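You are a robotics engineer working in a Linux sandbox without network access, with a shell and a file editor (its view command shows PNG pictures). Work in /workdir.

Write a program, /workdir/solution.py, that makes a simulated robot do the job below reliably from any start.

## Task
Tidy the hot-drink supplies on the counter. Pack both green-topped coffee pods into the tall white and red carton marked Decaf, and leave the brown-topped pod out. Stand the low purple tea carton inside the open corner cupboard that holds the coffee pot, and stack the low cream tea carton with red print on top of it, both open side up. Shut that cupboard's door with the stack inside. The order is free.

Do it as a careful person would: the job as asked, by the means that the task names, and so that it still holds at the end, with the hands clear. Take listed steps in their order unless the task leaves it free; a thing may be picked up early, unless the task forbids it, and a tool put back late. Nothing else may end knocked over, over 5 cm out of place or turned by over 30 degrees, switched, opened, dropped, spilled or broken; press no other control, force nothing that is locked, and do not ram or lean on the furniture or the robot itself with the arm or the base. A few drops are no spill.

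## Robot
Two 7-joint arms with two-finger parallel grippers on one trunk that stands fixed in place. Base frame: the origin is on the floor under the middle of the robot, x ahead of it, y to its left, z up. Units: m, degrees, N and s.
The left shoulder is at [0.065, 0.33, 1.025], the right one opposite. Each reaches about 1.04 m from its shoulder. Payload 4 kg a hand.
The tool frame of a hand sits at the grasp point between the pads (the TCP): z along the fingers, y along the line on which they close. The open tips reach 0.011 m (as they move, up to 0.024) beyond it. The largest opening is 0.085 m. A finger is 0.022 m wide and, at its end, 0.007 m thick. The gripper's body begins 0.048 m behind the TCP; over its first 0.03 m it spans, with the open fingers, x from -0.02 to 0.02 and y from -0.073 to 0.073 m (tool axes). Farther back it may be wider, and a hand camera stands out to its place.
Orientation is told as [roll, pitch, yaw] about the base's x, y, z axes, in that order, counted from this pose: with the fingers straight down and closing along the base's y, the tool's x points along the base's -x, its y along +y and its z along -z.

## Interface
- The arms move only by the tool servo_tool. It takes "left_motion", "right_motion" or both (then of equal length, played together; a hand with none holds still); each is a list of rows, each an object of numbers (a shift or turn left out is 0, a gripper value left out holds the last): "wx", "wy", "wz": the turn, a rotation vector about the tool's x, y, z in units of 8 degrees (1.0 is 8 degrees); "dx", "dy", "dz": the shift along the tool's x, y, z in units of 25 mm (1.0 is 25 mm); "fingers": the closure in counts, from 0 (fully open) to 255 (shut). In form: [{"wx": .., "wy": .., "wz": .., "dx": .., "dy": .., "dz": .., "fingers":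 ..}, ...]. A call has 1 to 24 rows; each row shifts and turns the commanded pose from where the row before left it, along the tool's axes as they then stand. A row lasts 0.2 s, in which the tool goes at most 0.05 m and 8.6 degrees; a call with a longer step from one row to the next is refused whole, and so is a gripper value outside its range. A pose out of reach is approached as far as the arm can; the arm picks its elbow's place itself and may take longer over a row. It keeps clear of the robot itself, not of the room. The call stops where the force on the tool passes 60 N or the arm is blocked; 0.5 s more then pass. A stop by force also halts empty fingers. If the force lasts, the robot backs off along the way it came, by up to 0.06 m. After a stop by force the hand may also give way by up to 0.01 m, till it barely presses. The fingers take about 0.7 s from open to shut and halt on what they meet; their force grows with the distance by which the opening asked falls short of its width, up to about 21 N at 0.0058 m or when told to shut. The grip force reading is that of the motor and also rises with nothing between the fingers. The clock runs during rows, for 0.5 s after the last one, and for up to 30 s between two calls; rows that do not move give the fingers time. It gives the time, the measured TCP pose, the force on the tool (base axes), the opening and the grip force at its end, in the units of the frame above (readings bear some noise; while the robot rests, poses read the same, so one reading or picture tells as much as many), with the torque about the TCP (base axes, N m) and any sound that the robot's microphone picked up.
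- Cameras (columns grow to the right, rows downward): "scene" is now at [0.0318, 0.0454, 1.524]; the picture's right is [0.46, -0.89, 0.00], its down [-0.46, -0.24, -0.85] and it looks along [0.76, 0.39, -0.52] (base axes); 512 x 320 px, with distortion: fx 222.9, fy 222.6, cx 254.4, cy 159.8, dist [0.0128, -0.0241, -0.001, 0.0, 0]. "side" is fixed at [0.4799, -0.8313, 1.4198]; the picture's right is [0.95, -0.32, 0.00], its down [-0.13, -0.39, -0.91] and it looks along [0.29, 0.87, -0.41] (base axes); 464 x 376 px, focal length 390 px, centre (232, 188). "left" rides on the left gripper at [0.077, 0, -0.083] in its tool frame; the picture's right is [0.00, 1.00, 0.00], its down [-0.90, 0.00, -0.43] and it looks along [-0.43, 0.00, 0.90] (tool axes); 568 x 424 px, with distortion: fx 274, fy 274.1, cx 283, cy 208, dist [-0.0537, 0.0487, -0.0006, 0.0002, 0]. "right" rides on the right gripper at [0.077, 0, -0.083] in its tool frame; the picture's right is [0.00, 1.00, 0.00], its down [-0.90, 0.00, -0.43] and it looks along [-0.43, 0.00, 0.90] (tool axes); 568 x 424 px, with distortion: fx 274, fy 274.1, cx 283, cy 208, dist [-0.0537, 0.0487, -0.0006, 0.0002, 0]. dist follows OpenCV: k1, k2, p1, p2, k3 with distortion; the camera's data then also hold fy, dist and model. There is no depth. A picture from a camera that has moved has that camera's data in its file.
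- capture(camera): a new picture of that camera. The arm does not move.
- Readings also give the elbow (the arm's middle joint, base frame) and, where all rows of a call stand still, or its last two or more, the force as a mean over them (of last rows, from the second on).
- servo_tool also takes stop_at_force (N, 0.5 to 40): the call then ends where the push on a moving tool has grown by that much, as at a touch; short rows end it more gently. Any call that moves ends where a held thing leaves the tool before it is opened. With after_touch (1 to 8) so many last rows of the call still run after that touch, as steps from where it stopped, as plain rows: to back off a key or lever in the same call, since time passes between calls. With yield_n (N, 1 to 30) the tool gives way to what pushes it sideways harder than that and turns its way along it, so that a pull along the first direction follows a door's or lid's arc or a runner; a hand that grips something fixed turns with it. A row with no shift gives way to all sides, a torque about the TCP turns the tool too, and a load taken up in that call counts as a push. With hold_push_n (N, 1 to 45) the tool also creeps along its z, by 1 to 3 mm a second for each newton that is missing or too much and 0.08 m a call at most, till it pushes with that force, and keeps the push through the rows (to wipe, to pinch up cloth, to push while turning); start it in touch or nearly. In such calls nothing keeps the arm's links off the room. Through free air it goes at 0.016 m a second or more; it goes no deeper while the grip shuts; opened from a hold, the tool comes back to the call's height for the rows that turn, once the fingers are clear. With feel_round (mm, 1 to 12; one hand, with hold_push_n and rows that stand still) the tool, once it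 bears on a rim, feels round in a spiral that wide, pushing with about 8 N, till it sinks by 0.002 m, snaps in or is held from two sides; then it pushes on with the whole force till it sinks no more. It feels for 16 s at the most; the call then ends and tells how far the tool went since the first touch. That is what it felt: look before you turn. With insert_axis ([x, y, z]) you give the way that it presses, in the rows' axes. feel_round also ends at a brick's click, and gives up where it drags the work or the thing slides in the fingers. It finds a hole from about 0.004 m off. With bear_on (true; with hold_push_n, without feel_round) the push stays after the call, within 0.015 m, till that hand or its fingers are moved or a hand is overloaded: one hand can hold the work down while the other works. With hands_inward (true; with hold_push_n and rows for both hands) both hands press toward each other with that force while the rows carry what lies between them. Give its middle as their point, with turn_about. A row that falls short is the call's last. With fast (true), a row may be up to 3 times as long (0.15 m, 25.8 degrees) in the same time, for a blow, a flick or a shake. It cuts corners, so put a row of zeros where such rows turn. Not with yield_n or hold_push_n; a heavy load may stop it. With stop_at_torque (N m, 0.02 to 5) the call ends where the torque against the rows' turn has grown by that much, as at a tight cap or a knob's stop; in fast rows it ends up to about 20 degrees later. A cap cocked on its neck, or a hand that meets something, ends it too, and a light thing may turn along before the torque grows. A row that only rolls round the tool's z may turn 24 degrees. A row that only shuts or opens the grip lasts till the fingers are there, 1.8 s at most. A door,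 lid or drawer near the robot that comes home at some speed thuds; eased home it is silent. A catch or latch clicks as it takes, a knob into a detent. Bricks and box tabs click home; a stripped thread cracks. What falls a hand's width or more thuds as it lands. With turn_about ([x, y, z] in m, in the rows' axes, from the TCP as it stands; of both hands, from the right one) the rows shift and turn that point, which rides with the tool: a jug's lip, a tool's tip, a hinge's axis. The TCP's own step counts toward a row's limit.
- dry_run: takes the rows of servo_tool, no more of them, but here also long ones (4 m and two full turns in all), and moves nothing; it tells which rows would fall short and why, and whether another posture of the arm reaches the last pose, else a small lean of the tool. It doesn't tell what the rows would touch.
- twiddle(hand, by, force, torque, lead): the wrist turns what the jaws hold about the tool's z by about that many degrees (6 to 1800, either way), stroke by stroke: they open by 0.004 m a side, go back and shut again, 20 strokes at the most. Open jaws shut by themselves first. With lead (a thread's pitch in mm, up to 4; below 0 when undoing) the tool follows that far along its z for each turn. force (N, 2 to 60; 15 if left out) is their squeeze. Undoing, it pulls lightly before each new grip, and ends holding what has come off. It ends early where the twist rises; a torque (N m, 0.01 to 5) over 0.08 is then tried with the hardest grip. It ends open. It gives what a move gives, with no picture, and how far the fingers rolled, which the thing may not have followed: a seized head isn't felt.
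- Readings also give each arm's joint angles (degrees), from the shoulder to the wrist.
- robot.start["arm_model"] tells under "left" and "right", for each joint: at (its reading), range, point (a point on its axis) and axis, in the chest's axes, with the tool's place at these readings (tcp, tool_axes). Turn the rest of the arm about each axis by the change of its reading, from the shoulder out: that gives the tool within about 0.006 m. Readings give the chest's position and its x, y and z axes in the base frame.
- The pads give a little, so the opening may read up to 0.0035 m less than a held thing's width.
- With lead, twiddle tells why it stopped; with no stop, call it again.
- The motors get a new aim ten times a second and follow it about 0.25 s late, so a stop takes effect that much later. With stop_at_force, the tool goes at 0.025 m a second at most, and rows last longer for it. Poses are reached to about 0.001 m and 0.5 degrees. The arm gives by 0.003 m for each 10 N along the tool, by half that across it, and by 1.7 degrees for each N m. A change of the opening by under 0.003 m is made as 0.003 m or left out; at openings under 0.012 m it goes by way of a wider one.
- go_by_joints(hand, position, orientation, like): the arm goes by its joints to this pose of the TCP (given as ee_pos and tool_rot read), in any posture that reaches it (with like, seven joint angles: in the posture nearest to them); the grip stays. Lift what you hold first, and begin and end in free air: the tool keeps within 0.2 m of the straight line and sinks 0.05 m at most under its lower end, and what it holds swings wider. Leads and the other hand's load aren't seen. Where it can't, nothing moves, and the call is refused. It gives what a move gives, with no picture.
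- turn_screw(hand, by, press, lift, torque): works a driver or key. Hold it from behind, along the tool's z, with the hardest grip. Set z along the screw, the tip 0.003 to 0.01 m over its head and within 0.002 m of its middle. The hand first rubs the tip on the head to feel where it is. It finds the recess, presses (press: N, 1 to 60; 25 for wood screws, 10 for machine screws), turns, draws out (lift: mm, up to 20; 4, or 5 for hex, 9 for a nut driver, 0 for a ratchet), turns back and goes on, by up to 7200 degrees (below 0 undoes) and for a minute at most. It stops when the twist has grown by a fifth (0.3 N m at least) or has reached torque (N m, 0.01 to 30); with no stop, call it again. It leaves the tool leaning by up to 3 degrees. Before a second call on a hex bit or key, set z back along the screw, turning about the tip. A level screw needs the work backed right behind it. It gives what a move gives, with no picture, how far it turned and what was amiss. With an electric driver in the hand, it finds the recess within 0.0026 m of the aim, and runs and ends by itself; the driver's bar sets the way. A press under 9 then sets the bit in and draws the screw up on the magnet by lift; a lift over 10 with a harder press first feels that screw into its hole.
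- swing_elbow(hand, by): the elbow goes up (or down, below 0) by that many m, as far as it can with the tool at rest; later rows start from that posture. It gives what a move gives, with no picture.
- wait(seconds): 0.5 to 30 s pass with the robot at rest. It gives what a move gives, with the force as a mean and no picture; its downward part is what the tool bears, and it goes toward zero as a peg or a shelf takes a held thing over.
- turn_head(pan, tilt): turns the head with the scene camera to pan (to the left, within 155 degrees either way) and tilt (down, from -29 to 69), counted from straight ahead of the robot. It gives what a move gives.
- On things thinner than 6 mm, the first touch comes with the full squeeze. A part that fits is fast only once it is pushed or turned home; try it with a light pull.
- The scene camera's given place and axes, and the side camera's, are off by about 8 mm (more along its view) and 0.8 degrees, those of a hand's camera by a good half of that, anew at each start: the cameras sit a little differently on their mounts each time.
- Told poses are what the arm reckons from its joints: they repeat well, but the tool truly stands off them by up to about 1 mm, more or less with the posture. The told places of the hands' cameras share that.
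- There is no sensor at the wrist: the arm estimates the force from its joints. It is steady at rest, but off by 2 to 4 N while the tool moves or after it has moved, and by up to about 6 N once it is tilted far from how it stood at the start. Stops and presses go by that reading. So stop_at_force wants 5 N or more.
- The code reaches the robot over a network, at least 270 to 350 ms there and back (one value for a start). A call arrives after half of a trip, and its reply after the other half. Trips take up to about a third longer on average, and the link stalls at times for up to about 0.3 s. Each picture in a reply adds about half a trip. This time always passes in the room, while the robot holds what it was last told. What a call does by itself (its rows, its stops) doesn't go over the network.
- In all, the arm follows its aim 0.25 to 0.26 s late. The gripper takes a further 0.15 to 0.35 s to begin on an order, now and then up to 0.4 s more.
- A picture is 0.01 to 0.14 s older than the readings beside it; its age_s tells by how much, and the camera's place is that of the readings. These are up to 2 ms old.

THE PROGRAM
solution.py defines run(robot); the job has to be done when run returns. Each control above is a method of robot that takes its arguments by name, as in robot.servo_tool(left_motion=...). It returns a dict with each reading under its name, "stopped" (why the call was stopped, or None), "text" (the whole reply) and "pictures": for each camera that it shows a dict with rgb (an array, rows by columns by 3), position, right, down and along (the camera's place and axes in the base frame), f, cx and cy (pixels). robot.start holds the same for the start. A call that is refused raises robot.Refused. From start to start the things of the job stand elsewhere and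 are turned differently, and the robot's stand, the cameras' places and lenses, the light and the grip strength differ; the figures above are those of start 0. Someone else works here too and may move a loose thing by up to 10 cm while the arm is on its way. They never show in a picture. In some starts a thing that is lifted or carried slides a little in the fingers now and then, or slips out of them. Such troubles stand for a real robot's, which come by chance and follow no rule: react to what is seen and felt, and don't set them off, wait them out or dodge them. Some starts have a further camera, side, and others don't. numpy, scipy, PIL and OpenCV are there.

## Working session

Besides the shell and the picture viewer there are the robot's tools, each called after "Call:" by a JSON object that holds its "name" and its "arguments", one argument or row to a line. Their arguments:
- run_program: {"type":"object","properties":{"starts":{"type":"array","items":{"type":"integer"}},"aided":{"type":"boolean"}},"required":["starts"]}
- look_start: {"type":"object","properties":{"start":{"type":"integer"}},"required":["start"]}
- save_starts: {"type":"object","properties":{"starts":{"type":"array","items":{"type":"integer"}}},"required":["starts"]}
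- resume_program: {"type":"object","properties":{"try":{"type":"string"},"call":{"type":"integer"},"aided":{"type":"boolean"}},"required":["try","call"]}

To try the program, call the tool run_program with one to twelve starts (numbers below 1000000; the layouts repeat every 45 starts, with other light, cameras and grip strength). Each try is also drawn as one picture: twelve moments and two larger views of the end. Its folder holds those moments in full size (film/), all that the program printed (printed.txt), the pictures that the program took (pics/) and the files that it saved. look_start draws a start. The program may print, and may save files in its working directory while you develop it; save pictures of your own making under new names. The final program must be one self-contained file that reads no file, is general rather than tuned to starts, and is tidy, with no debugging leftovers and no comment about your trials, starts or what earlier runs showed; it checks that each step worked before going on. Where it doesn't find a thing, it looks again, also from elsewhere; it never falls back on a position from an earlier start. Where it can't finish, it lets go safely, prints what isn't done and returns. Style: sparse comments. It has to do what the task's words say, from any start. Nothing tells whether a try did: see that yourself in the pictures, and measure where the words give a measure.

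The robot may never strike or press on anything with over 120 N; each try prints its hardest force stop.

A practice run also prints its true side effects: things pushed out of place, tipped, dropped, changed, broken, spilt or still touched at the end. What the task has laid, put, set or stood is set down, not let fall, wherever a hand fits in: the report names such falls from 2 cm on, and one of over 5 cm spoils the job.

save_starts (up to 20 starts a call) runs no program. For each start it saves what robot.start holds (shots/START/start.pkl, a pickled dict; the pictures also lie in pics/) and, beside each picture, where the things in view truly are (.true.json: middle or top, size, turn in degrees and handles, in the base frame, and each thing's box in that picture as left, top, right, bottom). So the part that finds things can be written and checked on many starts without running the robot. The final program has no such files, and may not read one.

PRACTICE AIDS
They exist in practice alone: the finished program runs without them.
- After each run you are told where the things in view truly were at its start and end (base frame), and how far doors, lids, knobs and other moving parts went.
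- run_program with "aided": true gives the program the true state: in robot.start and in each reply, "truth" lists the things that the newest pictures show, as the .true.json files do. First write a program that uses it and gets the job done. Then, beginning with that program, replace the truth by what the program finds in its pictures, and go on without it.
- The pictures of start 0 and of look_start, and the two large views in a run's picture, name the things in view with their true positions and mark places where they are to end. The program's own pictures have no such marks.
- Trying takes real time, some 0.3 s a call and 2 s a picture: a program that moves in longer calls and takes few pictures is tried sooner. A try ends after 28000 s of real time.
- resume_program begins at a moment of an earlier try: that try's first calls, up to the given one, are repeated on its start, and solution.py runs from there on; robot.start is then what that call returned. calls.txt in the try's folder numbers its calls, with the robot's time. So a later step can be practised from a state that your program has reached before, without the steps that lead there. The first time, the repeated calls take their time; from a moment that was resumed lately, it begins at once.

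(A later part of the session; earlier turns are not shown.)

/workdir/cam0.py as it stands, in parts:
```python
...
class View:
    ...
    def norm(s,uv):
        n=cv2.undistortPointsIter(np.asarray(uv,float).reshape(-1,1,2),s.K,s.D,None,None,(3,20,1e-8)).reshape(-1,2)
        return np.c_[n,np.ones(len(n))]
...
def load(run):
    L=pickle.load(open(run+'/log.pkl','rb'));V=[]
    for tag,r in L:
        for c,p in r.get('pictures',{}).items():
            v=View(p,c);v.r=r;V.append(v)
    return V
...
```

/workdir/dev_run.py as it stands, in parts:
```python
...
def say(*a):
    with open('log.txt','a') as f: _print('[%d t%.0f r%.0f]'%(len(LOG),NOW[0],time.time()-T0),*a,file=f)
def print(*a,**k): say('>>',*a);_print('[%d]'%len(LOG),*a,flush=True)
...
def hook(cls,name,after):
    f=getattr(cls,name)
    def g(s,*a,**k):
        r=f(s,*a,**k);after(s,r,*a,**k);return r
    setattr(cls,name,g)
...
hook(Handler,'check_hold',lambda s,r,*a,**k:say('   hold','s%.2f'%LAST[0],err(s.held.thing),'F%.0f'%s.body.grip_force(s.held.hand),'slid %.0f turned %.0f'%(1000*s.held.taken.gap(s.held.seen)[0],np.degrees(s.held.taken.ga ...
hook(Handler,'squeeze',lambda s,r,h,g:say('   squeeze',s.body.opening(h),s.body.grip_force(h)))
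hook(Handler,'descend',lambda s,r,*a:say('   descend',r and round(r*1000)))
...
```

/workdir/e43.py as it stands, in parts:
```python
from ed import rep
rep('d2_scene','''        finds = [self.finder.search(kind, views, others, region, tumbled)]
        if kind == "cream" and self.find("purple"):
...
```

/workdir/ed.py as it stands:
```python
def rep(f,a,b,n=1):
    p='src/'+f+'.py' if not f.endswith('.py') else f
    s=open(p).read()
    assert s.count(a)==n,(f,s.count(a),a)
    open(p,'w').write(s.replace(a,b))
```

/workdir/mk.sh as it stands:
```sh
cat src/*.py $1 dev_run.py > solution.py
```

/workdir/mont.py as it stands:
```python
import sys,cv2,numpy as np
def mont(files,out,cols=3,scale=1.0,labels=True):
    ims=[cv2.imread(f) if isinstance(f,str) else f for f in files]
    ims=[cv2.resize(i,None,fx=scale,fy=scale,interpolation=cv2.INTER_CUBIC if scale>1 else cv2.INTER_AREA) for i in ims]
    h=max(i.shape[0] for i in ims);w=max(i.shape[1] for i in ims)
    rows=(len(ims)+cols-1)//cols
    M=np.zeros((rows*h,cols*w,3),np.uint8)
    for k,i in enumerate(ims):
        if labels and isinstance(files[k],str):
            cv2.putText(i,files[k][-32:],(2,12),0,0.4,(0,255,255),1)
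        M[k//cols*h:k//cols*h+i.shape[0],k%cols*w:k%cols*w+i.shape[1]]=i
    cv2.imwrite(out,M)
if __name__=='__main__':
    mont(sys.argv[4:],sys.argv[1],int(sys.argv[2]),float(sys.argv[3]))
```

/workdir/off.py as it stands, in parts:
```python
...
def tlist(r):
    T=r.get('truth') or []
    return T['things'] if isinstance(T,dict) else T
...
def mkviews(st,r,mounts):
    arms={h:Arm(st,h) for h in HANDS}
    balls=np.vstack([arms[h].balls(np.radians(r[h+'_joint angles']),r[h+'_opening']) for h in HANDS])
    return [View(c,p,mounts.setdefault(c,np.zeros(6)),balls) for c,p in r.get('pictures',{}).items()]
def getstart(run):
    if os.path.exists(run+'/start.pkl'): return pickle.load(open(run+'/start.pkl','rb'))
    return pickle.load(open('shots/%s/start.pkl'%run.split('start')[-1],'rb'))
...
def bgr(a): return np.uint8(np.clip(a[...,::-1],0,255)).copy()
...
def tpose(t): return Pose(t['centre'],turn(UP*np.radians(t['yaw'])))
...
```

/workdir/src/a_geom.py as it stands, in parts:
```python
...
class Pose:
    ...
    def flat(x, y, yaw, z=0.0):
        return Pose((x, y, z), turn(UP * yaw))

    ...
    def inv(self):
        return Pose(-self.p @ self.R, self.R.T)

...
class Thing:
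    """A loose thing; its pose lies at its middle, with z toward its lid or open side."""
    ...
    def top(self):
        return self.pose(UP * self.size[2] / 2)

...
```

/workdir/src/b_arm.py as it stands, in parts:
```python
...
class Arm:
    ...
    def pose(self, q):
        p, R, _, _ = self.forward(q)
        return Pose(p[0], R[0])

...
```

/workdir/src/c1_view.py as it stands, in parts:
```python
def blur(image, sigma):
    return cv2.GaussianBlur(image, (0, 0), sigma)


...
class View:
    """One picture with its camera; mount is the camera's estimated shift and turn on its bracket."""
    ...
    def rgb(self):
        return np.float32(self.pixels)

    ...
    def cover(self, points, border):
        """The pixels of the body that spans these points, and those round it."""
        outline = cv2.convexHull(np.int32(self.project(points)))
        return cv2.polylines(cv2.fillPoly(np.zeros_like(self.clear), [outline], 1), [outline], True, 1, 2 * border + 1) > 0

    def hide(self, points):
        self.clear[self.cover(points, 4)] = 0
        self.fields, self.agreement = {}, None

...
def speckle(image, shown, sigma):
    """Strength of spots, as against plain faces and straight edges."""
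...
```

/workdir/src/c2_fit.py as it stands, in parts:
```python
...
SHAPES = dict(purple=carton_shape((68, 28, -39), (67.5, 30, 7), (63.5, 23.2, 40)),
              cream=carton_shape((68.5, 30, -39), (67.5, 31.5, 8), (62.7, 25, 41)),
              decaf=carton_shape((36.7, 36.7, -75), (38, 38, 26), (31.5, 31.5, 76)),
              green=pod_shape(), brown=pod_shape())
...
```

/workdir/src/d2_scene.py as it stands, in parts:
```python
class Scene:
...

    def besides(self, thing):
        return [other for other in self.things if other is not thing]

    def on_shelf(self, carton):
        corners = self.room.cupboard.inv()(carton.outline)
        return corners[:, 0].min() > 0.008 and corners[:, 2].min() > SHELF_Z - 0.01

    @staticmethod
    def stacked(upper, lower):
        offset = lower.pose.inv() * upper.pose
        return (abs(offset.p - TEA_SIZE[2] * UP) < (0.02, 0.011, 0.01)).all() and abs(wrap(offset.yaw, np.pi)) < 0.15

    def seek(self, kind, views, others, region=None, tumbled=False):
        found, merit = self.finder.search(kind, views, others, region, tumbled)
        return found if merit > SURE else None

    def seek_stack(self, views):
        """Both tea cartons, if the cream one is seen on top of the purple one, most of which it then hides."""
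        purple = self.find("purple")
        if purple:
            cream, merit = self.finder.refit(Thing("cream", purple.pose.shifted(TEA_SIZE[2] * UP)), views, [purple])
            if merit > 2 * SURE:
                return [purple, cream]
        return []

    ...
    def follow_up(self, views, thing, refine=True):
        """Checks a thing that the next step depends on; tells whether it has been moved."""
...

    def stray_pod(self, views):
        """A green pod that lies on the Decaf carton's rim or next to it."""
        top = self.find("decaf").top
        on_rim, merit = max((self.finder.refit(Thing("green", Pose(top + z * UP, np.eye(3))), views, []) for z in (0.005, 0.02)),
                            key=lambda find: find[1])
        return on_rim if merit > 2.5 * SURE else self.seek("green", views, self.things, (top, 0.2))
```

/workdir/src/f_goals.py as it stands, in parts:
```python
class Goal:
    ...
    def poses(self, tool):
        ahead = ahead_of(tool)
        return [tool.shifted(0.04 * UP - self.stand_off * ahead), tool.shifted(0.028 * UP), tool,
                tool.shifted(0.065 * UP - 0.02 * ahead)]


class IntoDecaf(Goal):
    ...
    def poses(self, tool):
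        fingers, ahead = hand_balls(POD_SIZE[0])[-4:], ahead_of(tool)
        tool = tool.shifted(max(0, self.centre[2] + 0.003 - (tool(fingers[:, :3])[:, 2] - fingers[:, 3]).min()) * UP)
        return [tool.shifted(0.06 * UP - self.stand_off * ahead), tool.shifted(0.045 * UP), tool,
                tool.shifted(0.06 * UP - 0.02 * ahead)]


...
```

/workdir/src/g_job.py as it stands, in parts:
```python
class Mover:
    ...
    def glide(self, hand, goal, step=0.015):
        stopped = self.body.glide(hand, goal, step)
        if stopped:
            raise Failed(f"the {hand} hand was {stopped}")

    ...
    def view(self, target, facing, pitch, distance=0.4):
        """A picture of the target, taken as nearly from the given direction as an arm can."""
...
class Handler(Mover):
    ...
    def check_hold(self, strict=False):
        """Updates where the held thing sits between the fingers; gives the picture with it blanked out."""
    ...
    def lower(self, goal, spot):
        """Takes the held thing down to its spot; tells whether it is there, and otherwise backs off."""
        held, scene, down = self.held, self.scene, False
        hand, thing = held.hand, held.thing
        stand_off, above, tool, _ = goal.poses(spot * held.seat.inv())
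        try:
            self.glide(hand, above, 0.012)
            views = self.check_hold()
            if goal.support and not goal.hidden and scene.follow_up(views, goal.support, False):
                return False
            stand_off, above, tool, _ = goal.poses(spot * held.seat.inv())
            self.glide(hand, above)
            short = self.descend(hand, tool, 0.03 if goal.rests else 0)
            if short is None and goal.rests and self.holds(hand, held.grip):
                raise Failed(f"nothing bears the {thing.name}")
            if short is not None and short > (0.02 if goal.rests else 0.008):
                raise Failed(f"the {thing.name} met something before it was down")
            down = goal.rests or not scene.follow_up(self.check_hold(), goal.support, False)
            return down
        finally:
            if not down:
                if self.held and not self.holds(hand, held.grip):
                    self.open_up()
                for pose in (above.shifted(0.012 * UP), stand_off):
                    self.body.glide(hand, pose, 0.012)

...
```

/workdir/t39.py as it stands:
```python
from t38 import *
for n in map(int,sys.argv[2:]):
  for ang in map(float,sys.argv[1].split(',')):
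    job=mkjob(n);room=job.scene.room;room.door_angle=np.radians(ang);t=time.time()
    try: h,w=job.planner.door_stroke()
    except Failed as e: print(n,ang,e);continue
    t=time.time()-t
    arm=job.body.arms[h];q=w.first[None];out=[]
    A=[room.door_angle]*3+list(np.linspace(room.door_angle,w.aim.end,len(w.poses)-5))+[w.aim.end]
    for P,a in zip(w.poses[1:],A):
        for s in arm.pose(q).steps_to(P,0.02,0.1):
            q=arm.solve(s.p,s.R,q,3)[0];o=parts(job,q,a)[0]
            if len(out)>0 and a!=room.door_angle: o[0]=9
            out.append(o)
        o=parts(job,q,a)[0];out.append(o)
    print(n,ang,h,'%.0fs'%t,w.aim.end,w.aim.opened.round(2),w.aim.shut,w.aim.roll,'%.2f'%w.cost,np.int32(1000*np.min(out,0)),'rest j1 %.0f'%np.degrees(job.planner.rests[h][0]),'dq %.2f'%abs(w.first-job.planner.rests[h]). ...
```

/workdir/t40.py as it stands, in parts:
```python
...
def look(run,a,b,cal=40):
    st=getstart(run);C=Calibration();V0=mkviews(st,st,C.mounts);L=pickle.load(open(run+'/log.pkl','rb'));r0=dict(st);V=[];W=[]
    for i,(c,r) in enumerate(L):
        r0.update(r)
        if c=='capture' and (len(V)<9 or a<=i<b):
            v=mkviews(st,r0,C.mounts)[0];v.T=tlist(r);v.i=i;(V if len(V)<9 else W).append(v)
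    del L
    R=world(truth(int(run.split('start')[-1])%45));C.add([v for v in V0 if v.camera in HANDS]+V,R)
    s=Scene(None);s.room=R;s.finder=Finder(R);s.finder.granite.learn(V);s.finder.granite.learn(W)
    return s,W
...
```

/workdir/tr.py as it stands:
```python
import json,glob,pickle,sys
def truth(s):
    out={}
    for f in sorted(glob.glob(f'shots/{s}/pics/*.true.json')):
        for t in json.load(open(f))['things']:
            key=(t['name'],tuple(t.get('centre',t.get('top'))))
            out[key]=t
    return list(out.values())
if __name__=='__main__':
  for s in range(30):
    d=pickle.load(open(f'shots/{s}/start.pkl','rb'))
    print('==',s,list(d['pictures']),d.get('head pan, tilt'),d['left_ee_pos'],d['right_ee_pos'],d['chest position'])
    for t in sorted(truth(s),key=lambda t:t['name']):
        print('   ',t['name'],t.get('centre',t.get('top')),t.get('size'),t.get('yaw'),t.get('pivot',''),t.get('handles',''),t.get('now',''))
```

Call:
{"name": "run_program", "arguments": {
  "starts": [63,64,66],
  "aided": true
}}

```text
start 63: the program ran to its end; ended at 225 s after 100 calls; force stops 0; side effects: none; picture: runs/026_start63/film.png
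truly, at the start (base frame, m): decaf coffee pod middle [0.572, -0.005, 0.91], turned -113.0 degrees; coffee pod box middle [0.824, -0.124, 0.965], turned 61.0 degrees; decaf coffee pod middle [0.692, -0.35, 0.91], turned 60.0 degrees; tea box middle [0.883, 0.136, 0.929], turned -142.0 degrees; appliance garage top [0.757, 0.774, 0.91], turned -45.0 degrees; tea box middle [0.69, 0.118, 0.929], turned 14.0 degrees; appliance garage door middle [0.338, 0.635, 1.098], turned to 95.0 degrees (shut 0.0, open 95.0); microwave start button middle [0.326, 0.597, 1.385], slid to -0.0 (shut 0.0, open 0.002); microwave time dial middle [0.304, 0.588, 1.507], turned to 0.0 degrees (shut 0.0, open 330.0)
truly, at the end (base frame, m): decaf coffee pod middle [0.825, -0.284, 0.91], turned -164.0 degrees; coffee pod box middle [0.824, -0.124, 0.965], turned 61.0 degrees; decaf coffee pod middle [0.692, -0.35, 0.91], turned 60.0 degrees; tea box middle [0.883, 0.136, 0.929], turned -142.0 degrees; appliance garage top [0.757, 0.774, 0.91], turned -45.0 degrees; tea box middle [0.69, 0.118, 0.929], turned 14.0 degrees; appliance garage door middle [0.338, 0.635, 1.098], turned to 95.0 degrees (shut 0.0, open 95.0); microwave start button middle [0.326, 0.597, 1.385], slid to -0.0 (shut 0.0, open 0.002); microwave time dial middle [0.304, 0.588, 1.507], turned to 0.0 degrees (shut 0.0, open 330.0)
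truly, parts that move: appliance garage door turns from 0 (shut) to 95 (open) degrees: 95 at the start, 95 to 95 on the way, 95 at the end; microwave start button slides from 0 (shut) to 2 (open) mm: -0 at the start, -0 to -0 on the way, -0 at the end; microwave time dial turns from 0 (shut) to 330 (open) degrees: 0 at the start, 0 to 0 on the way, 0 at the end; utensil cabinet top drawer slides from 0 (shut) to 390 (open) mm: 0 at the start, 0 to 0 on the way, 0 at the end; gas range front left knob turns from 0 (shut) to 160 (open) degrees: 0 at the start, 0 to 0 on the way, 0 at the end; corner cabinet drawer slides from 0 (shut) to 380 (open) mm: 0 at the start, 0 to 0 on the way, 0 at the end; utensil cabinet middle drawer slides from 0 (shut) to 390 (open) mm: 0 at the start, 0 to 0 on the way, 0 at the end
X 0 0 above shown 48 fit 0.16 bare 0.00 merit 0.5 reloc 1.2 from true 1 from belief 1 44
X 0 0 release shown 96 fit 0.24 bare 0.00 merit 1.1 reloc 1.6 from true 0 from belief 0 47
X 0.05 0 above shown 32 fit -0.05 bare 0.00 merit -0.6 reloc 0.2 from true 37 from belief 29 51
X 0.05 180 above shown 48 fit 0.04 bare 0.00 merit -0.3 reloc 2.8 from true 2 from belief 51 58
X 0.09 180 above shown 48 fit 0.01 bare 0.00 merit -0.5 reloc 3.8 from true 0 from belief 90 62
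X 0.09 180 release shown 168 fit -0.04 bare 0.00 merit -2.0 reloc 3.1 from true 1 from belief 89 65
X 0.05 270 above shown 48 fit 0.03 bare 0.00 merit -0.4 reloc 0.1 from true 51 from belief 2 69
X 0.09 270 above shown 32 fit -0.02 bare 0.00 merit -0.5 reloc 0.4 from true 108 from belief 18 73
X 0.09 270 release shown 144 fit -0.04 bare 0.00 merit -1.7 reloc -2.8 from true 114 from belief 25 76
X 0.05 225 above shown 48 fit -0.05 bare 0.00 merit -0.9 reloc 1.6 from true 12 from belief 38 82
X 0.09 225 above shown 48 fit -0.07 bare 0.00 merit -1.0 reloc 3.3 from true 0 from belief 90 86
X 0.09 225 release shown 160 fit 0.02 bare 0.00 merit -1.2 reloc 3.5 from true 1 from belief 90 89
[92] CUT
[100] Not done: the green pod was not found; a green pod is not in the Decaf carton; a green pod is not in the Decaf carton; the tea cartons are not stacked in the cupboard; the cupboard's door is not shut

start 64: the program ran to its end; ended at 230 s after 101 calls; force stops 0; side effects: none; picture: runs/026_start64/film.png
truly, at the start (base frame, m): decaf coffee pod middle [0.672, 0.093, 0.91], turned -41.0 degrees; coffee pod box middle [0.962, 0.078, 0.965], turned 63.0 degrees; decaf coffee pod middle [0.732, 0.186, 0.91], turned -148.0 degrees; tea box middle [0.897, 0.26, 0.929], turned -7.0 degrees; appliance garage top [0.807, 0.824, 0.91], turned -45.0 degrees; tea box middle [0.593, 0.226, 0.929], turned 166.0 degrees; appliance garage door middle [0.388, 0.685, 1.098], turned to 95.0 degrees (shut 0.0, open 95.0); microwave start button middle [0.376, 0.647, 1.385], slid to -0.0 (shut 0.0, open 0.002)
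truly, at the end (base frame, m): decaf coffee pod middle [0.961, -0.077, 0.91], turned -83.0 degrees; coffee pod box middle [0.962, 0.078, 0.965], turned 63.0 degrees; decaf coffee pod middle [0.732, 0.186, 0.91], turned -148.0 degrees; tea box middle [0.897, 0.26, 0.929], turned -7.0 degrees; appliance garage top [0.807, 0.824, 0.91], turned -45.0 degrees; tea box middle [0.593, 0.226, 0.929], turned 166.0 degrees; appliance garage door middle [0.388, 0.685, 1.098], turned to 95.0 degrees (shut 0.0, open 95.0); microwave start button middle [0.376, 0.647, 1.385], slid to -0.0 (shut 0.0, open 0.002)
truly, parts that move: appliance garage door turns from 0 (shut) to 95 (open) degrees: 95 at the start, 95 to 95 on the way, 95 at the end; microwave start button slides from 0 (shut) to 2 (open) mm: -0 at the start, -0 to -0 on the way, -0 at the end; utensil cabinet top drawer slides from 0 (shut) to 390 (open) mm: 0 at the start, 0 to 0 on the way, 0 at the end; gas range front left knob turns from 0 (shut) to 160 (open) degrees: 0 at the start, 0 to 0 on the way, 0 at the end; utensil cabinet middle drawer slides from 0 (shut) to 390 (open) mm: 0 at the start, 0 to 0 on the way, 0 at the end
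X 0 0 above shown 31 fit 0.01 bare 0.00 merit -0.3 reloc 1.3 from true 2 from belief 2 41
X 0 0 release shown 52 fit 0.00 bare 0.00 merit -0.6 reloc 0.9 from true 2 from belief 2 44
X 0.05 90 above shown 101 fit -0.04 bare 0.54 merit -3.7 reloc -0.8 from true 57 from belief 30 50
X 0.09 90 above shown 109 fit 0.07 bare 0.85 merit -5.2 reloc -2.9 from true 102 from belief 23 54
X 0.09 90 release shown 106 fit -0.02 bare 0.86 merit -6.1 reloc -3.0 from true 108 from belief 36 57
X 0.05 180 above shown 127 fit 0.02 bare 0.86 merit -5.9 reloc -5.1 from true 60 from belief 18 61
X 0.09 180 above shown 127 fit -0.02 bare 0.89 merit -6.5 reloc -4.6 from true 110 from belief 21 65
X 0.09 180 release shown 116 fit -0.02 bare 0.84 merit -6.1 reloc 3.9 from true 1 from belief 90 68
X 0.05 270 above shown 86 fit -0.05 bare 0.56 merit -3.8 reloc 0.1 from true 25 from belief 25 72
X 0.05 45 above shown 104 fit 0.01 bare 0.24 merit -1.0 reloc -0.1 from true 49 from belief 3 77
X 0.05 225 above shown 129 fit 0.08 bare 0.57 merit -3.0 reloc -2.1 from true 49 from belief 1 82
X 0.09 225 above shown 119 fit -0.04 bare 0.89 merit -6.6 reloc -4.7 from true 77 from belief 13 86
X 0.09 225 release shown 117 fit -0.00 bare 0.80 merit -5.6 reloc 3.6 from true 2 from belief 88 89
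[92] CUT
[101] Not done: the green pod was not found; a green pod is not in the Decaf carton; a green pod is not in the Decaf carton; the tea cartons are not stacked in the cupboard; the cupboard's door is not shut

start 66: the program ran to its end; ended at 246 s after 101 calls; force stops 0; side effects: none; picture: runs/026_start66/film.png
truly, at the start (base frame, m): decaf coffee pod middle [0.579, 0.172, 0.91], turned -145.0 degrees; coffee pod box middle [0.885, 0.064, 0.965], turned 149.0 degrees; decaf coffee pod middle [0.62, 0.094, 0.91], turned 167.0 degrees; tea box middle [0.853, 0.277, 0.929], turned -169.0 degrees; appliance garage top [0.807, 0.824, 0.91], turned -45.0 degrees; tea box middle [0.648, 0.268, 0.929], turned 173.0 degrees; appliance garage door middle [0.388, 0.685, 1.098], turned to 95.0 degrees (shut 0.0, open 95.0); microwave stop button middle [0.332, 0.647, 1.385], slid to -0.0 (shut 0.0, open 0.002); microwave start button middle [0.376, 0.647, 1.385], slid to -0.0 (shut 0.0, open 0.002); microwave time dial middle [0.354, 0.638, 1.507], turned to 0.0 degrees (shut 0.0, open 330.0)
truly, at the end (base frame, m): decaf coffee pod middle [0.579, 0.172, 0.91], turned -145.0 degrees; coffee pod box middle [0.885, 0.064, 0.965], turned 149.0 degrees; decaf coffee pod middle [0.887, -0.151, 0.91], turned 174.0 degrees; tea box middle [0.853, 0.277, 0.929], turned -169.0 degrees; appliance garage top [0.807, 0.824, 0.91], turned -45.0 degrees; tea box middle [0.648, 0.268, 0.929], turned 173.0 degrees; appliance garage door middle [0.388, 0.685, 1.098], turned to 95.0 degrees (shut 0.0, open 95.0); microwave stop button middle [0.332, 0.647, 1.385], slid to -0.0 (shut 0.0, open 0.002); microwave start button middle [0.376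, 0.647, 1.385], slid to -0.0 (shut 0.0, open 0.002); microwave time dial middle [0.354, 0.638, 1.507], turned to 0.0 degrees (shut 0.0, open 330.0)
truly, parts that move: appliance garage door turns from 0 (shut) to 95 (open) degrees: 95 at the start, 95 to 95 on the way, 95 at the end; microwave stop button slides from 0 (shut) to 2 (open) mm: -0 at the start, -0 to -0 on the way, -0 at the end; microwave start button slides from 0 (shut) to 2 (open) mm: -0 at the start, -0 to -0 on the way, -0 at the end; microwave time dial turns from 0 (shut) to 330 (open) degrees: 0 at the start, 0 to 0 on the way, 0 at the end; corner cabinet drawer slides from 0 (shut) to 380 (open) mm: 0 at the start, 0 to 0 on the way, 0 at the end; utensil cabinet top drawer slides from 0 (shut) to 390 (open) mm: 0 at the start, 0 to 0 on the way, 0 at the end; gas range front left knob turns from 0 (shut) to 160 (open) degrees: 0 at the start, 0 to 0 on the way, 0 at the end; utensil cabinet middle drawer slides from 0 (shut) to 390 (open) mm: 0 at the start, 0 to 0 on the way, 0 at the end
X 0 0 above shown 0 fit 0.00 bare 0.00 merit 0.0 reloc -0.3 from true 15 from belief 15 39
X 0 0 release shown 32 fit -0.01 bare 0.00 merit -0.4 reloc 1.9 from true 2 from belief 2 42
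X 0.05 90 above shown 72 fit -0.02 bare 0.41 merit -2.2 reloc -1.8 from true 65 from belief 17 48
X 0.09 90 above shown 120 fit 0.02 bare 0.78 merit -5.2 reloc -3.4 from true 91 from belief 2 52
X 0.09 90 release shown 64 fit -0.15 bare 0.85 merit -6.5 reloc -4.8 from true 99 from belief 12 55
X 0.05 180 above shown 88 fit 0.01 bare 0.50 merit -2.8 reloc -1.7 from true 54 from belief 6 59
X 0.09 180 above shown 88 fit -0.04 bare 0.92 merit -6.6 reloc -4.9 from true 95 from belief 10 63
X 0.09 180 release shown 64 fit -0.00 bare 0.87 merit -5.7 reloc -0.7 from true 140 from belief 80 66
X 0.05 45 above shown 56 fit 0.04 bare 0.43 merit -1.8 reloc -1.9 from true 41 from belief 11 72
X 0.09 45 above shown 88 fit 0.05 bare 0.93 merit -5.9 reloc -4.7 from true 87 from belief 3 76
X 0.09 45 release shown 56 fit -0.05 bare 0.81 merit -5.4 reloc -4.9 from true 119 from belief 30 79
X 0.05 225 above shown 93 fit -0.02 bare 0.45 merit -2.7 reloc 0.0 from true 41 from belief 9 83
X 0.09 225 above shown 48 fit -0.01 bare 0.66 merit -3.9 reloc -2.8 from true 84 from belief 17 87
X 0.09 225 release shown 64 fit -0.01 bare 0.87 merit -5.7 reloc -0.7 from true 95 from belief 79 90
[93] CUT
[101] Not done: the green pod was not found; a green pod is not in the Decaf carton; a green pod is not in the Decaf carton; the tea cartons are not stacked in the cupboard; the cupboard's door is not shut
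```

```bash
cd /workdir; cat > t46.py <<'E'
from t40 import *
ims=[]
for run,cs in (('runs/026_start63',(44,47,51,58,69,73,76,82)),('runs/026_start64',(41,44,72,77))):
    L=pickle.load(open(run+'/log.pkl','rb'))
    for i in cs:
        c,r=L[i];im=bgr(np.float32(list(r['pictures'].values())[0]['rgb']));cv2.putText(im,str(i),(10,30),0,1,(0,0,255),2);ims.append(im)
    del L
mont(ims,'v/m.png',4,0.7)
E
python3 t46.py; grep -h "MOVED\|WATCH" runs/0[12]*/log.txt | head -40; tail -3 runs/024_start62/calls.txt
```

```text
233 556.8 s servo_tool
234 557.1 s capture
235 561.9 s servo_tool
```

View /workdir/v/m.png

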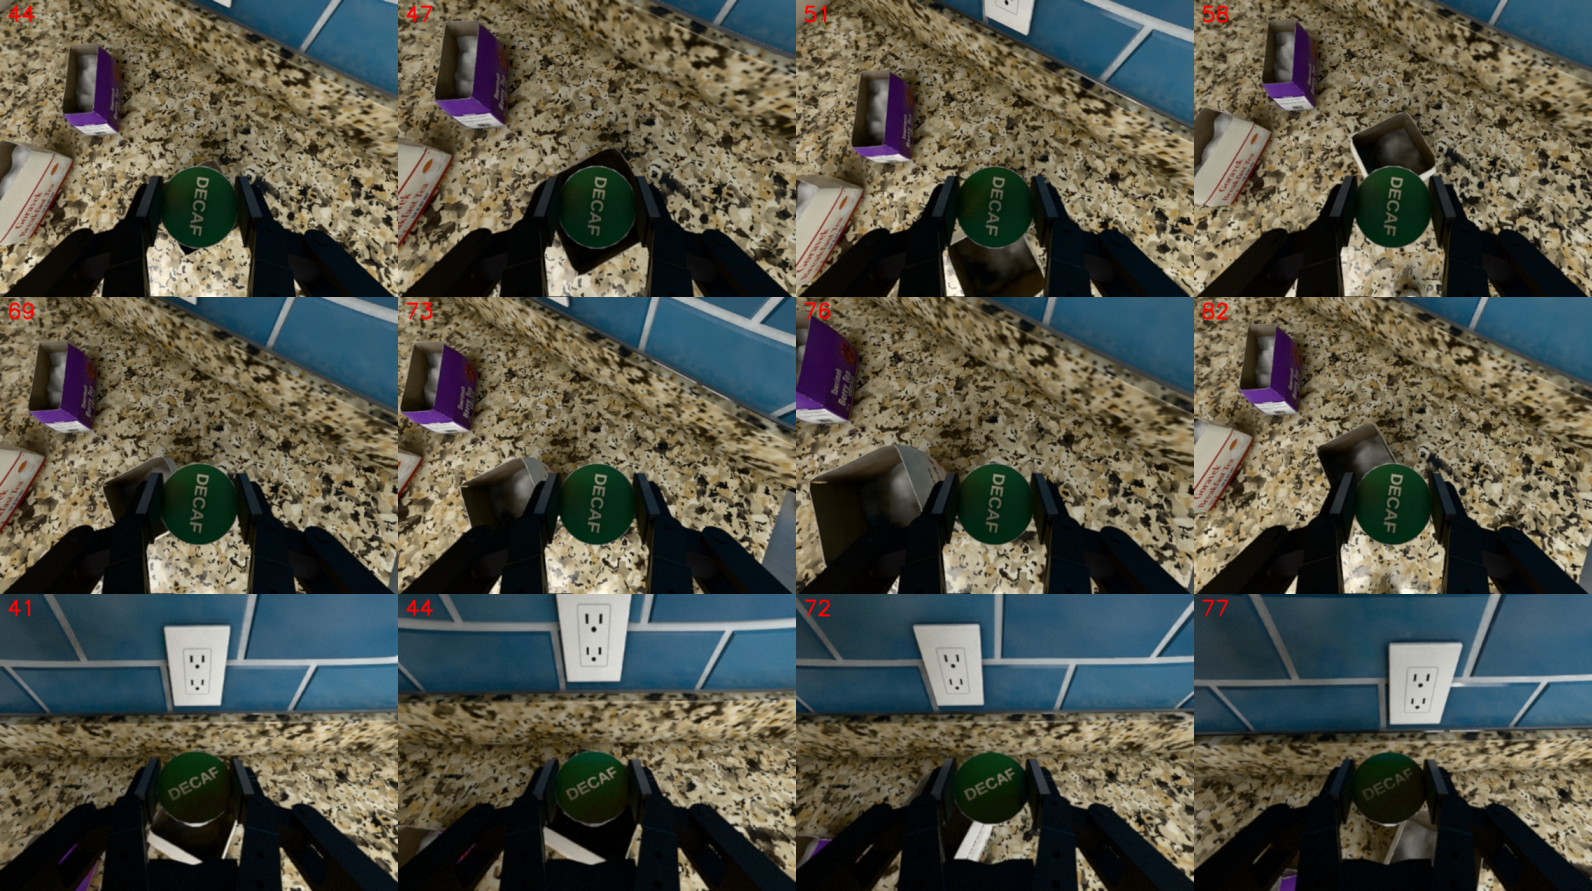

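```bash
cd /workdir; grep "MOVED\|WATCH\|no longer\|not between" runs/0[12]*/printed.txt runs/0[12]*/log.txt | cut -c1-200 | head -40
```

```text
runs/018_start24/printed.txt:the brown pod is no longer where it was
runs/019_start0/printed.txt:[79 t221 r447]    follow purple m-5.2 e[-21  21   0]2 MOVED
runs/019_start0/printed.txt:[81 t225 r455]    follow purple m2.9 e[-22  -1   0]0 MOVED
runs/019_start40/printed.txt:[30 t125 r249]    follow cream m-0.4 e[111 -17   0]13 MOVED
runs/019_start40/printed.txt:[67 t190 r384]    follow cream m-4.1 e[-1  0  0]0 MOVED
runs/019_start8/printed.txt:the green pod is not between the fingers
runs/020_start1/printed.txt:[44 t123 r863]    follow decaf m1.4 e[20 -1  0]2 MOVED
runs/020_start14/printed.txt:the purple carton is no longer where it was
runs/022_start7/printed.txt:[52 t148 r305]    WATCH [('decaf', 'e[0 0 0]1'), ('purple', 'e[1 1 0]0'), ('cream', 'e[3 0 0]-1'), ('brown', 'e[1 0 0]'), ('green', 'e[0 0 0]')]
runs/023_start58/printed.txt:[73 t201 r384]    follow purple m5.6 e[ 1 -2  0]1 MOVED
runs/024_start64/printed.txt:[106] the decaf carton is no longer where it was
runs/024_start64/log.txt:[106 t287 r537] >> the decaf carton is no longer where it was
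```

```bash
cd /workdir; cat off.py; cat > t47.py <<'E'
from off import *
import glob,gc
out=[]
for run in sorted(glob.glob('runs/02[2346]_*')):
    st=getstart(run);L=pickle.load(open(run+'/log.pkl','rb'));r0=dict(st);M={}
    for i,(c,r) in enumerate(L):
        r0.update(r)
        if c!='capture' or i<2 or 'stop_at_force' not in L[i-1][1]['args'] and not run.startswith('runs/026'): continue
        h=r['args']['camera'];p=np.array(r0[h+'_ee_pos'])
        if not(0.04<r0[h+'_opening']<0.053 and r0[h+'_finger_force']>2.5 and 1.03<p[2]<1.11): continue
        T=tlist(r);d=[t for t in T if t['name']=='coffee pod box']
        if not d: d=[t for t in tlist(st) if t['name']=='coffee pod box']
        pod=min([t for t in T if 'decaf coffee' in t['name']],key=lambda t:np.linalg.norm(p-t['centre']))
        off=(np.array(pod['centre'])-d[0]['centre'])[:2]
        if np.linalg.norm(off)>0.1: continue
        v=mkviews(st,r0,M)[0]
        out.append((run[5:],i,v,Pose.flat(*pod['centre'][:2],np.radians(d[0]['yaw']),0.965),tpose(pod),np.linalg.norm(off)))
    del L;gc.collect()
pickle.dump([(a,b,c.__dict__,(d.p,d.R),(e.p,e.R),f) for a,b,c,d,e,f in out],open('mouth.pkl','wb'));print(len(out))
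E
timeout 560 python3 t47.py
```

```text
import pickle,sys,time,glob,os
os.environ['OMP_NUM_THREADS']=os.environ['OPENBLAS_NUM_THREADS']='1'
for f in sorted(glob.glob('src/[a-d]*.py')): exec(open(f).read())
from tr import truth
from mont import mont
np.set_printoptions(precision=3,suppress=True,linewidth=200)
def tlist(r):
    T=r.get('truth') or []
    return T['things'] if isinstance(T,dict) else T
def world(T):
    g=[t for t in T if t['name']=='appliance garage'][0]
    yaw=np.radians(g['yaw']+90);c=np.array(g['top'])-0.19*heading(yaw)
    return Room(Pose.flat(c[0],c[1],yaw))
def mkviews(st,r,mounts):
    arms={h:Arm(st,h) for h in HANDS}
    balls=np.vstack([arms[h].balls(np.radians(r[h+'_joint angles']),r[h+'_opening']) for h in HANDS])
    return [View(c,p,mounts.setdefault(c,np.zeros(6)),balls) for c,p in r.get('pictures',{}).items()]
def getstart(run):
    if os.path.exists(run+'/start.pkl'): return pickle.load(open(run+'/start.pkl','rb'))
    return pickle.load(open('shots/%s/start.pkl'%run.split('start')[-1],'rb'))
def runviews(run,st,M):
    r0=dict(st);V=[]
    for i,(t,r) in enumerate(pickle.load(open(run+'/log.pkl','rb'))):
        r0.update(r)
        if r.get('pictures'):
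            for v in mkviews(st,r0,M): v.r=dict(r0);v.i=i;v.T=tlist(r);V.append(v)
    return V
def bgr(a): return np.uint8(np.clip(a[...,::-1],0,255)).copy()
def draw(im,v,wire,pose,col=(0,255,255),k=1):
    f=wire.facing(pose.inv()(v.pose.p))
    for p in v.project(pose(wire.points[f])): cv2.circle(im,tuple(np.int32(((p+.5)*k-.5)*16)),8,col,-1,cv2.LINE_AA,4)
def prep(run,n=8):
    st=getstart(run);C=Calibration()
    V0=mkviews(st,st,C.mounts);V=runviews(run,st,C.mounts)
    R=world(truth(int(run.split('start')[-1])%45))
    C.add([v for v in V0 if v.camera in HANDS]+V[:n],R)
    return st,R,V0,V
def tpose(t): return Pose(t['centre'],turn(UP*np.radians(t['yaw'])))
import json
def picviews(run,a,b,M):
    V=[]
    for f in sorted(glob.glob(run+'/pics/*.png')):
        n,c=f.split('/')[-1][:-4].split('_')
        if not(a<=int(n)<=b) or c not in HANDS: continue
        j=json.load(open(f[:-3]+'json'));j['rgb']=cv2.imread(f)[...,::-1]
        for k,alt in(('f','fx'),): j.setdefault(k,j.get(alt))
        cam=Pose(j['position'],np.column_stack([j['right'],j['down'],j['along']]))
        on=Pose(CAMERA_AT,Rotation.from_matrix(np.column_stack([[0,1,0],[-.9026,0,-.4305],[-.4305,0,.9026]])).as_matrix());tool=cam*on.inv();hb=hand_balls(0.085)
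        v=View(c,j,M.setdefault(c,np.zeros(6)),np.c_[tool(hb[:,:3]),hb[:,3]]);v.i=int(n);V.append(v)
    return V
61
```

```bash
cd /workdir; cat > t48.py <<'E'
from off import *
D=pickle.load(open('mouth.pkl','rb'));ims=[]
def share(v,carton):
    strength,inner=speckle(v.rgb,v.clear,4)
    mouth=v.cover(carton.pose(SHAPES['decaf'].top[:,:3]),0)&inner
    ref=np.percentile(strength[inner],85)
    sp=(strength>0.6*ref)&(blur(v.rgb.mean(2),3)>0.35*np.percentile(v.rgb.mean(2),75))
    return mouth,sp,ref
for run,i,d,P,Q,off in D:
    v=View.__new__(View);v.__dict__=d
    v.hide(Pose(*Q)(SHAPES['green'].points));c=Thing('decaf',Pose(*P))
    mouth,sp,ref=share(v,c)
    print(run,i,'off %.0f'%(1000*off),'z %.3f'%Q[0][2],'mouth',mouth.sum(),'granite',(mouth&sp).sum(),'ref %.2f'%ref)
    if run.startswith('026') and Q[0][2]<1.06 or (mouth&sp).sum()>20 and off<0.02:
        im=bgr(v.rgb);im[v.clear==0]//=3;im[mouth&sp]=(0,0,255);im[mouth&~sp]=(255,0,0);cv2.putText(im,run+' %d'%i,(10,130),0,1,(0,0,255),2);ims.append(im[100:,80:-80])
mont(ims[:20],'v/m.png',5,0.75)
E
python3 t48.py
```

```text
022_start1 42 off 1 z 1.041 mouth 779 granite 1 ref 0.59
022_start1 64 off 3 z 1.042 mouth 498 granite 2 ref 0.60
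022_start11 42 off 2 z 1.043 mouth 241 granite 0 ref 0.69
022_start11 64 off 1 z 1.042 mouth 197 granite 0 ref 0.68
022_start14 44 off 2 z 1.042 mouth 1161 granite 0 ref 0.67
022_start14 66 off 2 z 1.043 mouth 283 granite 0 ref 0.68
022_start26 42 off 2 z 1.041 mouth 1377 granite 58 ref 0.67
022_start26 64 off 1 z 1.041 mouth 736 granite 38 ref 0.69
022_start5 45 off 1 z 1.042 mouth 447 granite 0 ref 0.69
022_start5 107 off 1 z 1.042 mouth 495 granite 0 ref 0.69
022_start7 42 off 0 z 1.042 mouth 1236 granite 3 ref 0.62
022_start7 69 off 1 z 1.042 mouth 1245 granite 5 ref 0.62
023_start54 82 off 2 z 1.041 mouth 29 granite 1 ref 0.63
023_start54 105 off 1 z 1.050 mouth 81 granite 0 ref 0.66
023_start57 43 off 1 z 1.040 mouth 736 granite 0 ref 0.66
023_start57 65 off 3 z 1.041 mouth 776 granite 0 ref 0.64
023_start58 42 off 1 z 1.042 mouth 897 granite 0 ref 0.64
023_start58 65 off 1 z 1.043 mouth 716 granite 2 ref 0.63
023_start60 43 off 1 z 1.043 mouth 534 granite 0 ref 0.70
023_start60 65 off 0 z 1.042 mouth 505 granite 0 ref 0.69
023_start61 44 off 2 z 1.041 mouth 0 granite 0 ref 0.64
023_start61 66 off 1 z 1.041 mouth 12 granite 0 ref 0.64
023_start72 40 off 2 z 1.041 mouth 891 granite 2 ref 0.67
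023_start72 62 off 2 z 1.041 mouth 908 granite 4 ref 0.67
024_start62 43 off 1 z 1.041 mouth 445 granite 0 ref 0.71
024_start62 65 off 2 z 1.043 mouth 386 granite 0 ref 0.71
024_start63 49 off 1 z 1.041 mouth 7 granite 0 ref 0.67
024_start63 72 off 1 z 1.042 mouth 247 granite 0 ref 0.68
024_start64 81 off 4 z 1.040 mouth 1111 granite 0 ref 0.57
024_start64 103 off 1 z 1.041 mouth 1029 granite 0 ref 0.56
024_start64 155 off 2 z 1.042 mouth 1151 granite 0 ref 0.59
024_start65 42 off 0 z 1.042 mouth 127 granite 0 ref 0.66
024_start65 67 off 1 z 1.043 mouth 599 granite 35 ref 0.70
024_start66 42 off 2 z 1.041 mouth 685 granite 0 ref 0.64
024_start66 64 off 4 z 1.038 mouth 943 granite 0 ref 0.66
024_start67 42 off 2 z 1.042 mouth 521 granite 0 ref 0.68
024_start67 64 off 1 z 1.042 mouth 531 granite 0 ref 0.68
026_start63 47 off 1 z 1.037 mouth 537 granite 0 ref 0.68
026_start63 58 off 50 z 1.081 mouth 0 granite 0 ref 0.69
026_start63 65 off 89 z 1.037 mouth 659 granite 161 ref 0.68
026_start63 69 off 51 z 1.081 mouth 1 granite 0 ref 0.68
026_start63 76 off 91 z 1.037 mouth 638 granite 448 ref 0.67
026_start63 89 off 91 z 1.036 mouth 678 granite 636 ref 0.68
026_start64 44 off 2 z 1.042 mouth 1020 granite 0 ref 0.61
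026_start64 57 off 89 z 1.041 mouth 1696 granite 1513 ref 0.60
026_start64 68 off 88 z 1.041 mouth 1867 granite 1424 ref 0.64
026_start64 72 off 50 z 1.084 mouth 1941 granite 1438 ref 0.60
026_start64 77 off 52 z 1.087 mouth 2282 granite 1348 ref 0.56
026_start64 89 off 89 z 1.041 mouth 1839 granite 1766 ref 0.63
026_start66 39 off 3 z 1.087 mouth 1964 granite 411 ref 0.63
026_start66 42 off 2 z 1.041 mouth 361 granite 0 ref 0.65
026_start66 48 off 50 z 1.087 mouth 2536 granite 1811 ref 0.66
026_start66 52 off 91 z 1.087 mouth 3271 granite 2871 ref 0.66
026_start66 55 off 89 z 1.042 mouth 1290 granite 1047 ref 0.65
026_start66 66 off 88 z 1.042 mouth 1100 granite 893 ref 0.65
026_start66 72 off 52 z 1.087 mouth 2488 granite 1435 ref 0.65
026_start66 76 off 91 z 1.087 mouth 3331 granite 2959 ref 0.65
026_start66 79 off 91 z 1.041 mouth 1074 granite 679 ref 0.66
026_start66 83 off 49 z 1.088 mouth 3321 granite 1998 ref 0.64
026_start66 87 off 88 z 1.086 mouth 2897 granite 2472 ref 0.64
026_start66 90 off 89 z 1.042 mouth 704 granite 457 ref 0.64
```

View /workdir/v/m.png

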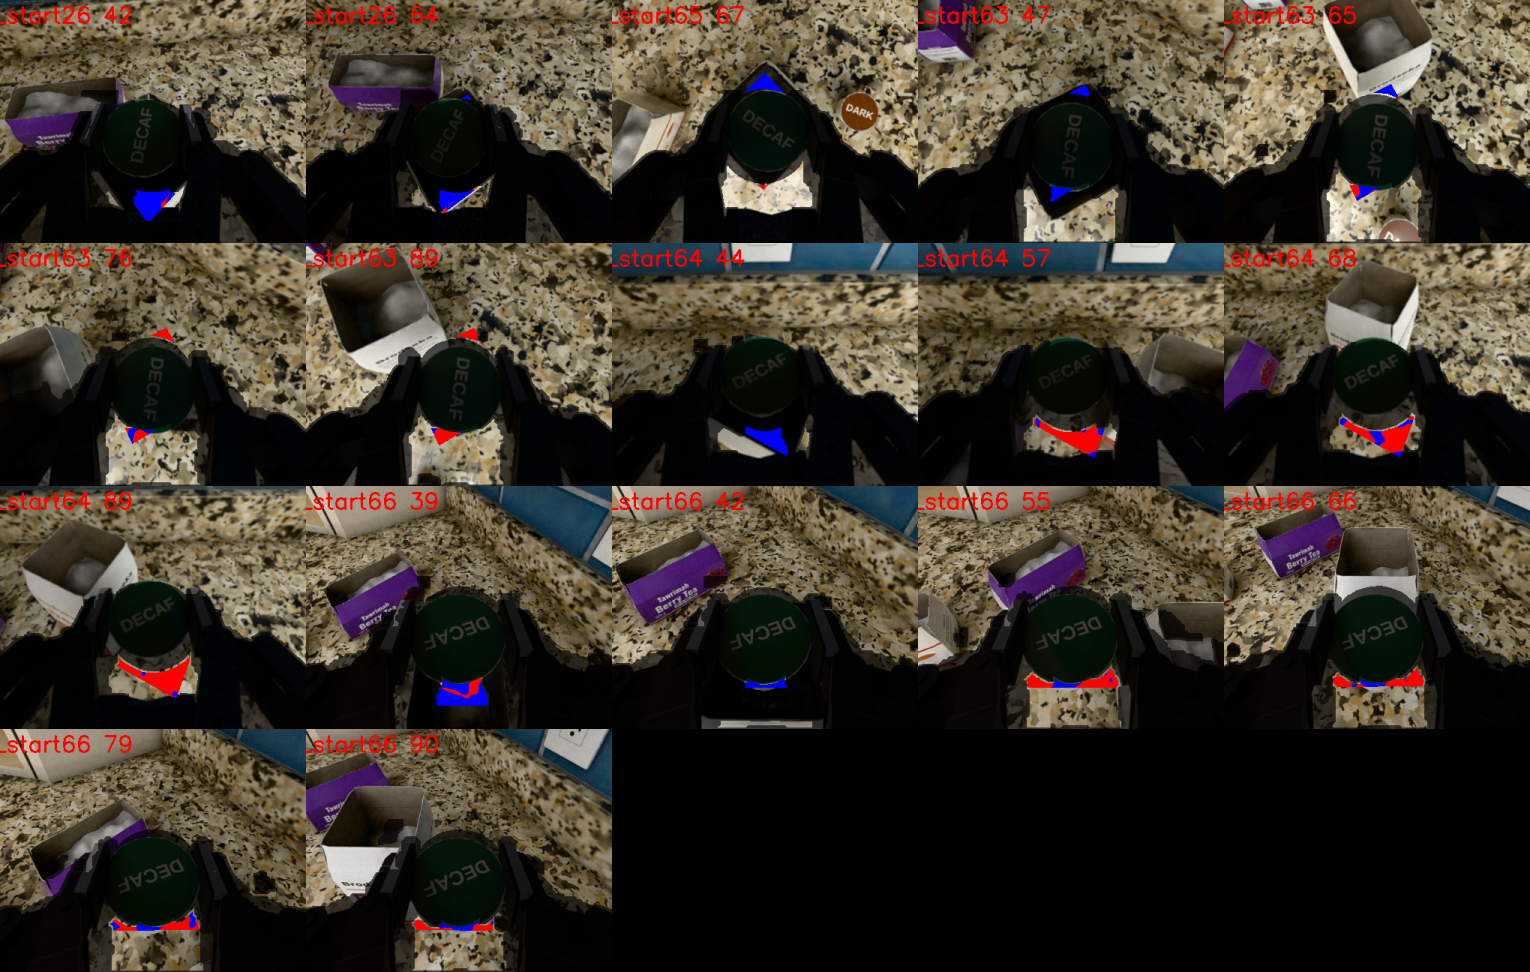

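```bash
cd /workdir; python3 - <<'E'
from ed import rep
rep('d2_scene','''    def stray_pod(self, views):''','''    @staticmethod
    def over_mouth(view, carton):
        """False if granite shows round the held pod, where the carton's dark mouth should be."""
        strength, inner = speckle(view.rgb, view.clear, 4)
        grey = blur(view.rgb.mean(2), 3)
        granite = (strength > 0.6 * np.percentile(strength[inner], 85)) & (grey > 0.35 * np.percentile(grey, 75))
        mouth = granite[inner & view.cover(carton.pose(SHAPES[carton.kind].top[:, :3]), 0)]
        return mouth.sum() < max(120, 0.2 * len(mouth))

    def stray_pod(self, views):''')
rep('g_job','''        held, scene, down = self.held, self.scene, False
        hand, thing = held.hand, held.thing
        stand_off, above, tool, _ = goal.poses(spot * held.seat.inv())
        try:
            self.glide(hand, above, 0.012)
            views = self.check_hold()
            if goal.support and not goal.hidden and scene.follow_up(views, goal.support, False):
                return False
''','''        held, down = self.held, False
        hand, thing = held.hand, held.thing
        stand_off, above, tool, _ = goal.poses(spot * held.seat.inv())
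        try:
            self.glide(hand, above, 0.012)
            self.check_hold()
''')
rep('g_job','''            down = goal.rests or not scene.follow_up(self.check_hold(), goal.support, False)
''','''            down = goal.rests or self.scene.over_mouth(self.check_hold()[0], goal.support)
''')
rep('dev_run.py',"hook(Handler,'squeeze'","hook(Handler,'lower',lambda s,r,*a:r or say('   LOWER refused'))\nhook(Handler,'squeeze'")
E
sh mk.sh; python3 -c "import solution"; timeout 500 python3 t39.py 95,45 0 5 23 28 31 35 38 41 44
```

```text
0 95.0 left 1s 0 [1.13 0.75 1.4 ] [1.12 0.6  0.1 ] -1.57 0.56 [ 11  66  26  20 135  96  48] rest j1 33 dq 0.00
0 45.0 left 1s 0 [1.14 0.55 1.4 ] [1.12 0.6  0.1 ] 0 0.22 [ 17 150 172  23 171 202 154] rest j1 33 dq 0.00
5 95.0 left 1s 0 [1.21 0.35 1.4 ] [1.12 0.6  0.1 ] 0.4 0.78 [  9  49  28  22  96 113 145] rest j1 33 dq 0.00
5 45.0 left 1s 0 [1.13 0.75 1.4 ] [1.12 0.3  0.1 ] -0.4 0.21 [ 44 102 140  24 174 192 135] rest j1 33 dq 0.00
23 95.0 left 1s 0 [1.21 0.35 1.4 ] [1.12 0.6  0.1 ] 0.4 0.77 [  9  40  28  22  77 110 136] rest j1 33 dq 0.00
23 45.0 left 1s 0 [1.17 0.55 1.4 ] [1.12 0.6  0.1 ] 0 0.22 [ 17 100 144  23 171 187 144] rest j1 33 dq 0.00
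28 95.0 left 1s 0 [1.21 0.35 1.4 ] [1.12 0.6  0.1 ] 0.4 0.77 [  9  40  28  22  77 110 137] rest j1 33 dq 0.00
28 45.0 left 1s 0 [1.17 0.55 1.4 ] [1.12 0.6  0.1 ] 0 0.22 [ 17 101 145  23 171 187 145] rest j1 33 dq 0.00
31 95.0 left 1s 0 [1.21 0.35 1.4 ] [1.12 0.6  0.1 ] 0.4 0.78 [  9  47  28  22  96 113 144] rest j1 33 dq 0.00
31 45.0 left 1s 0 [1.13 0.75 1.4 ] [1.12 0.3  0.1 ] -0.4 0.21 [ 44 100 139  24 174 192 136] rest j1 33 dq 0.00
35 95.0 left 1s 0 [1.21 0.35 1.2 ] [ 1.12  0.6  -0.35] 0.4 0.85 [ 15  45  19  19  93 108  43] rest j1 3 dq 0.00
35 45.0 left 1s 0 [1.13 0.75 0.6 ] [1.12 0.6  0.1 ] 0 0.26 [ 16 113 101  23 175 165  43] rest j1 3 dq 0.00
38 95.0 left 1s 0 [1.21 0.35 1.2 ] [ 1.12  0.6  -0.35] 0.4 0.85 [ 15  45  19  19  93 108  43] rest j1 3 dq 0.00
38 45.0 left 1s 0 [1.13 0.75 0.6 ] [1.12 0.6  0.1 ] 0 0.26 [ 16 113 101  23 175 164  43] rest j1 3 dq 0.00
41 95.0 left 1s 0 [1.13 0.75 1.4 ] [1.12 0.6  0.1 ] -1.57 0.57 [ 11  66  26  20 135  96  48] rest j1 33 dq 0.00
41 45.0 left 1s 0 [1.14 0.55 1.4 ] [1.12 0.6  0.1 ] 0 0.22 [ 17 150 172  23 171 202 154] rest j1 33 dq 0.00
44 95.0 left 1s 0 [1.21 0.35 1.4 ] [1.12 0.6  0.1 ] 0.4 0.77 [  9  40  28  22  77 110 136] rest j1 33 dq 0.00
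44 45.0 left 1s 0 [1.17 0.55 1.4 ] [1.12 0.6  0.1 ] 0 0.22 [ 17 100 144  23 171 187 144] rest j1 33 dq 0.00
```

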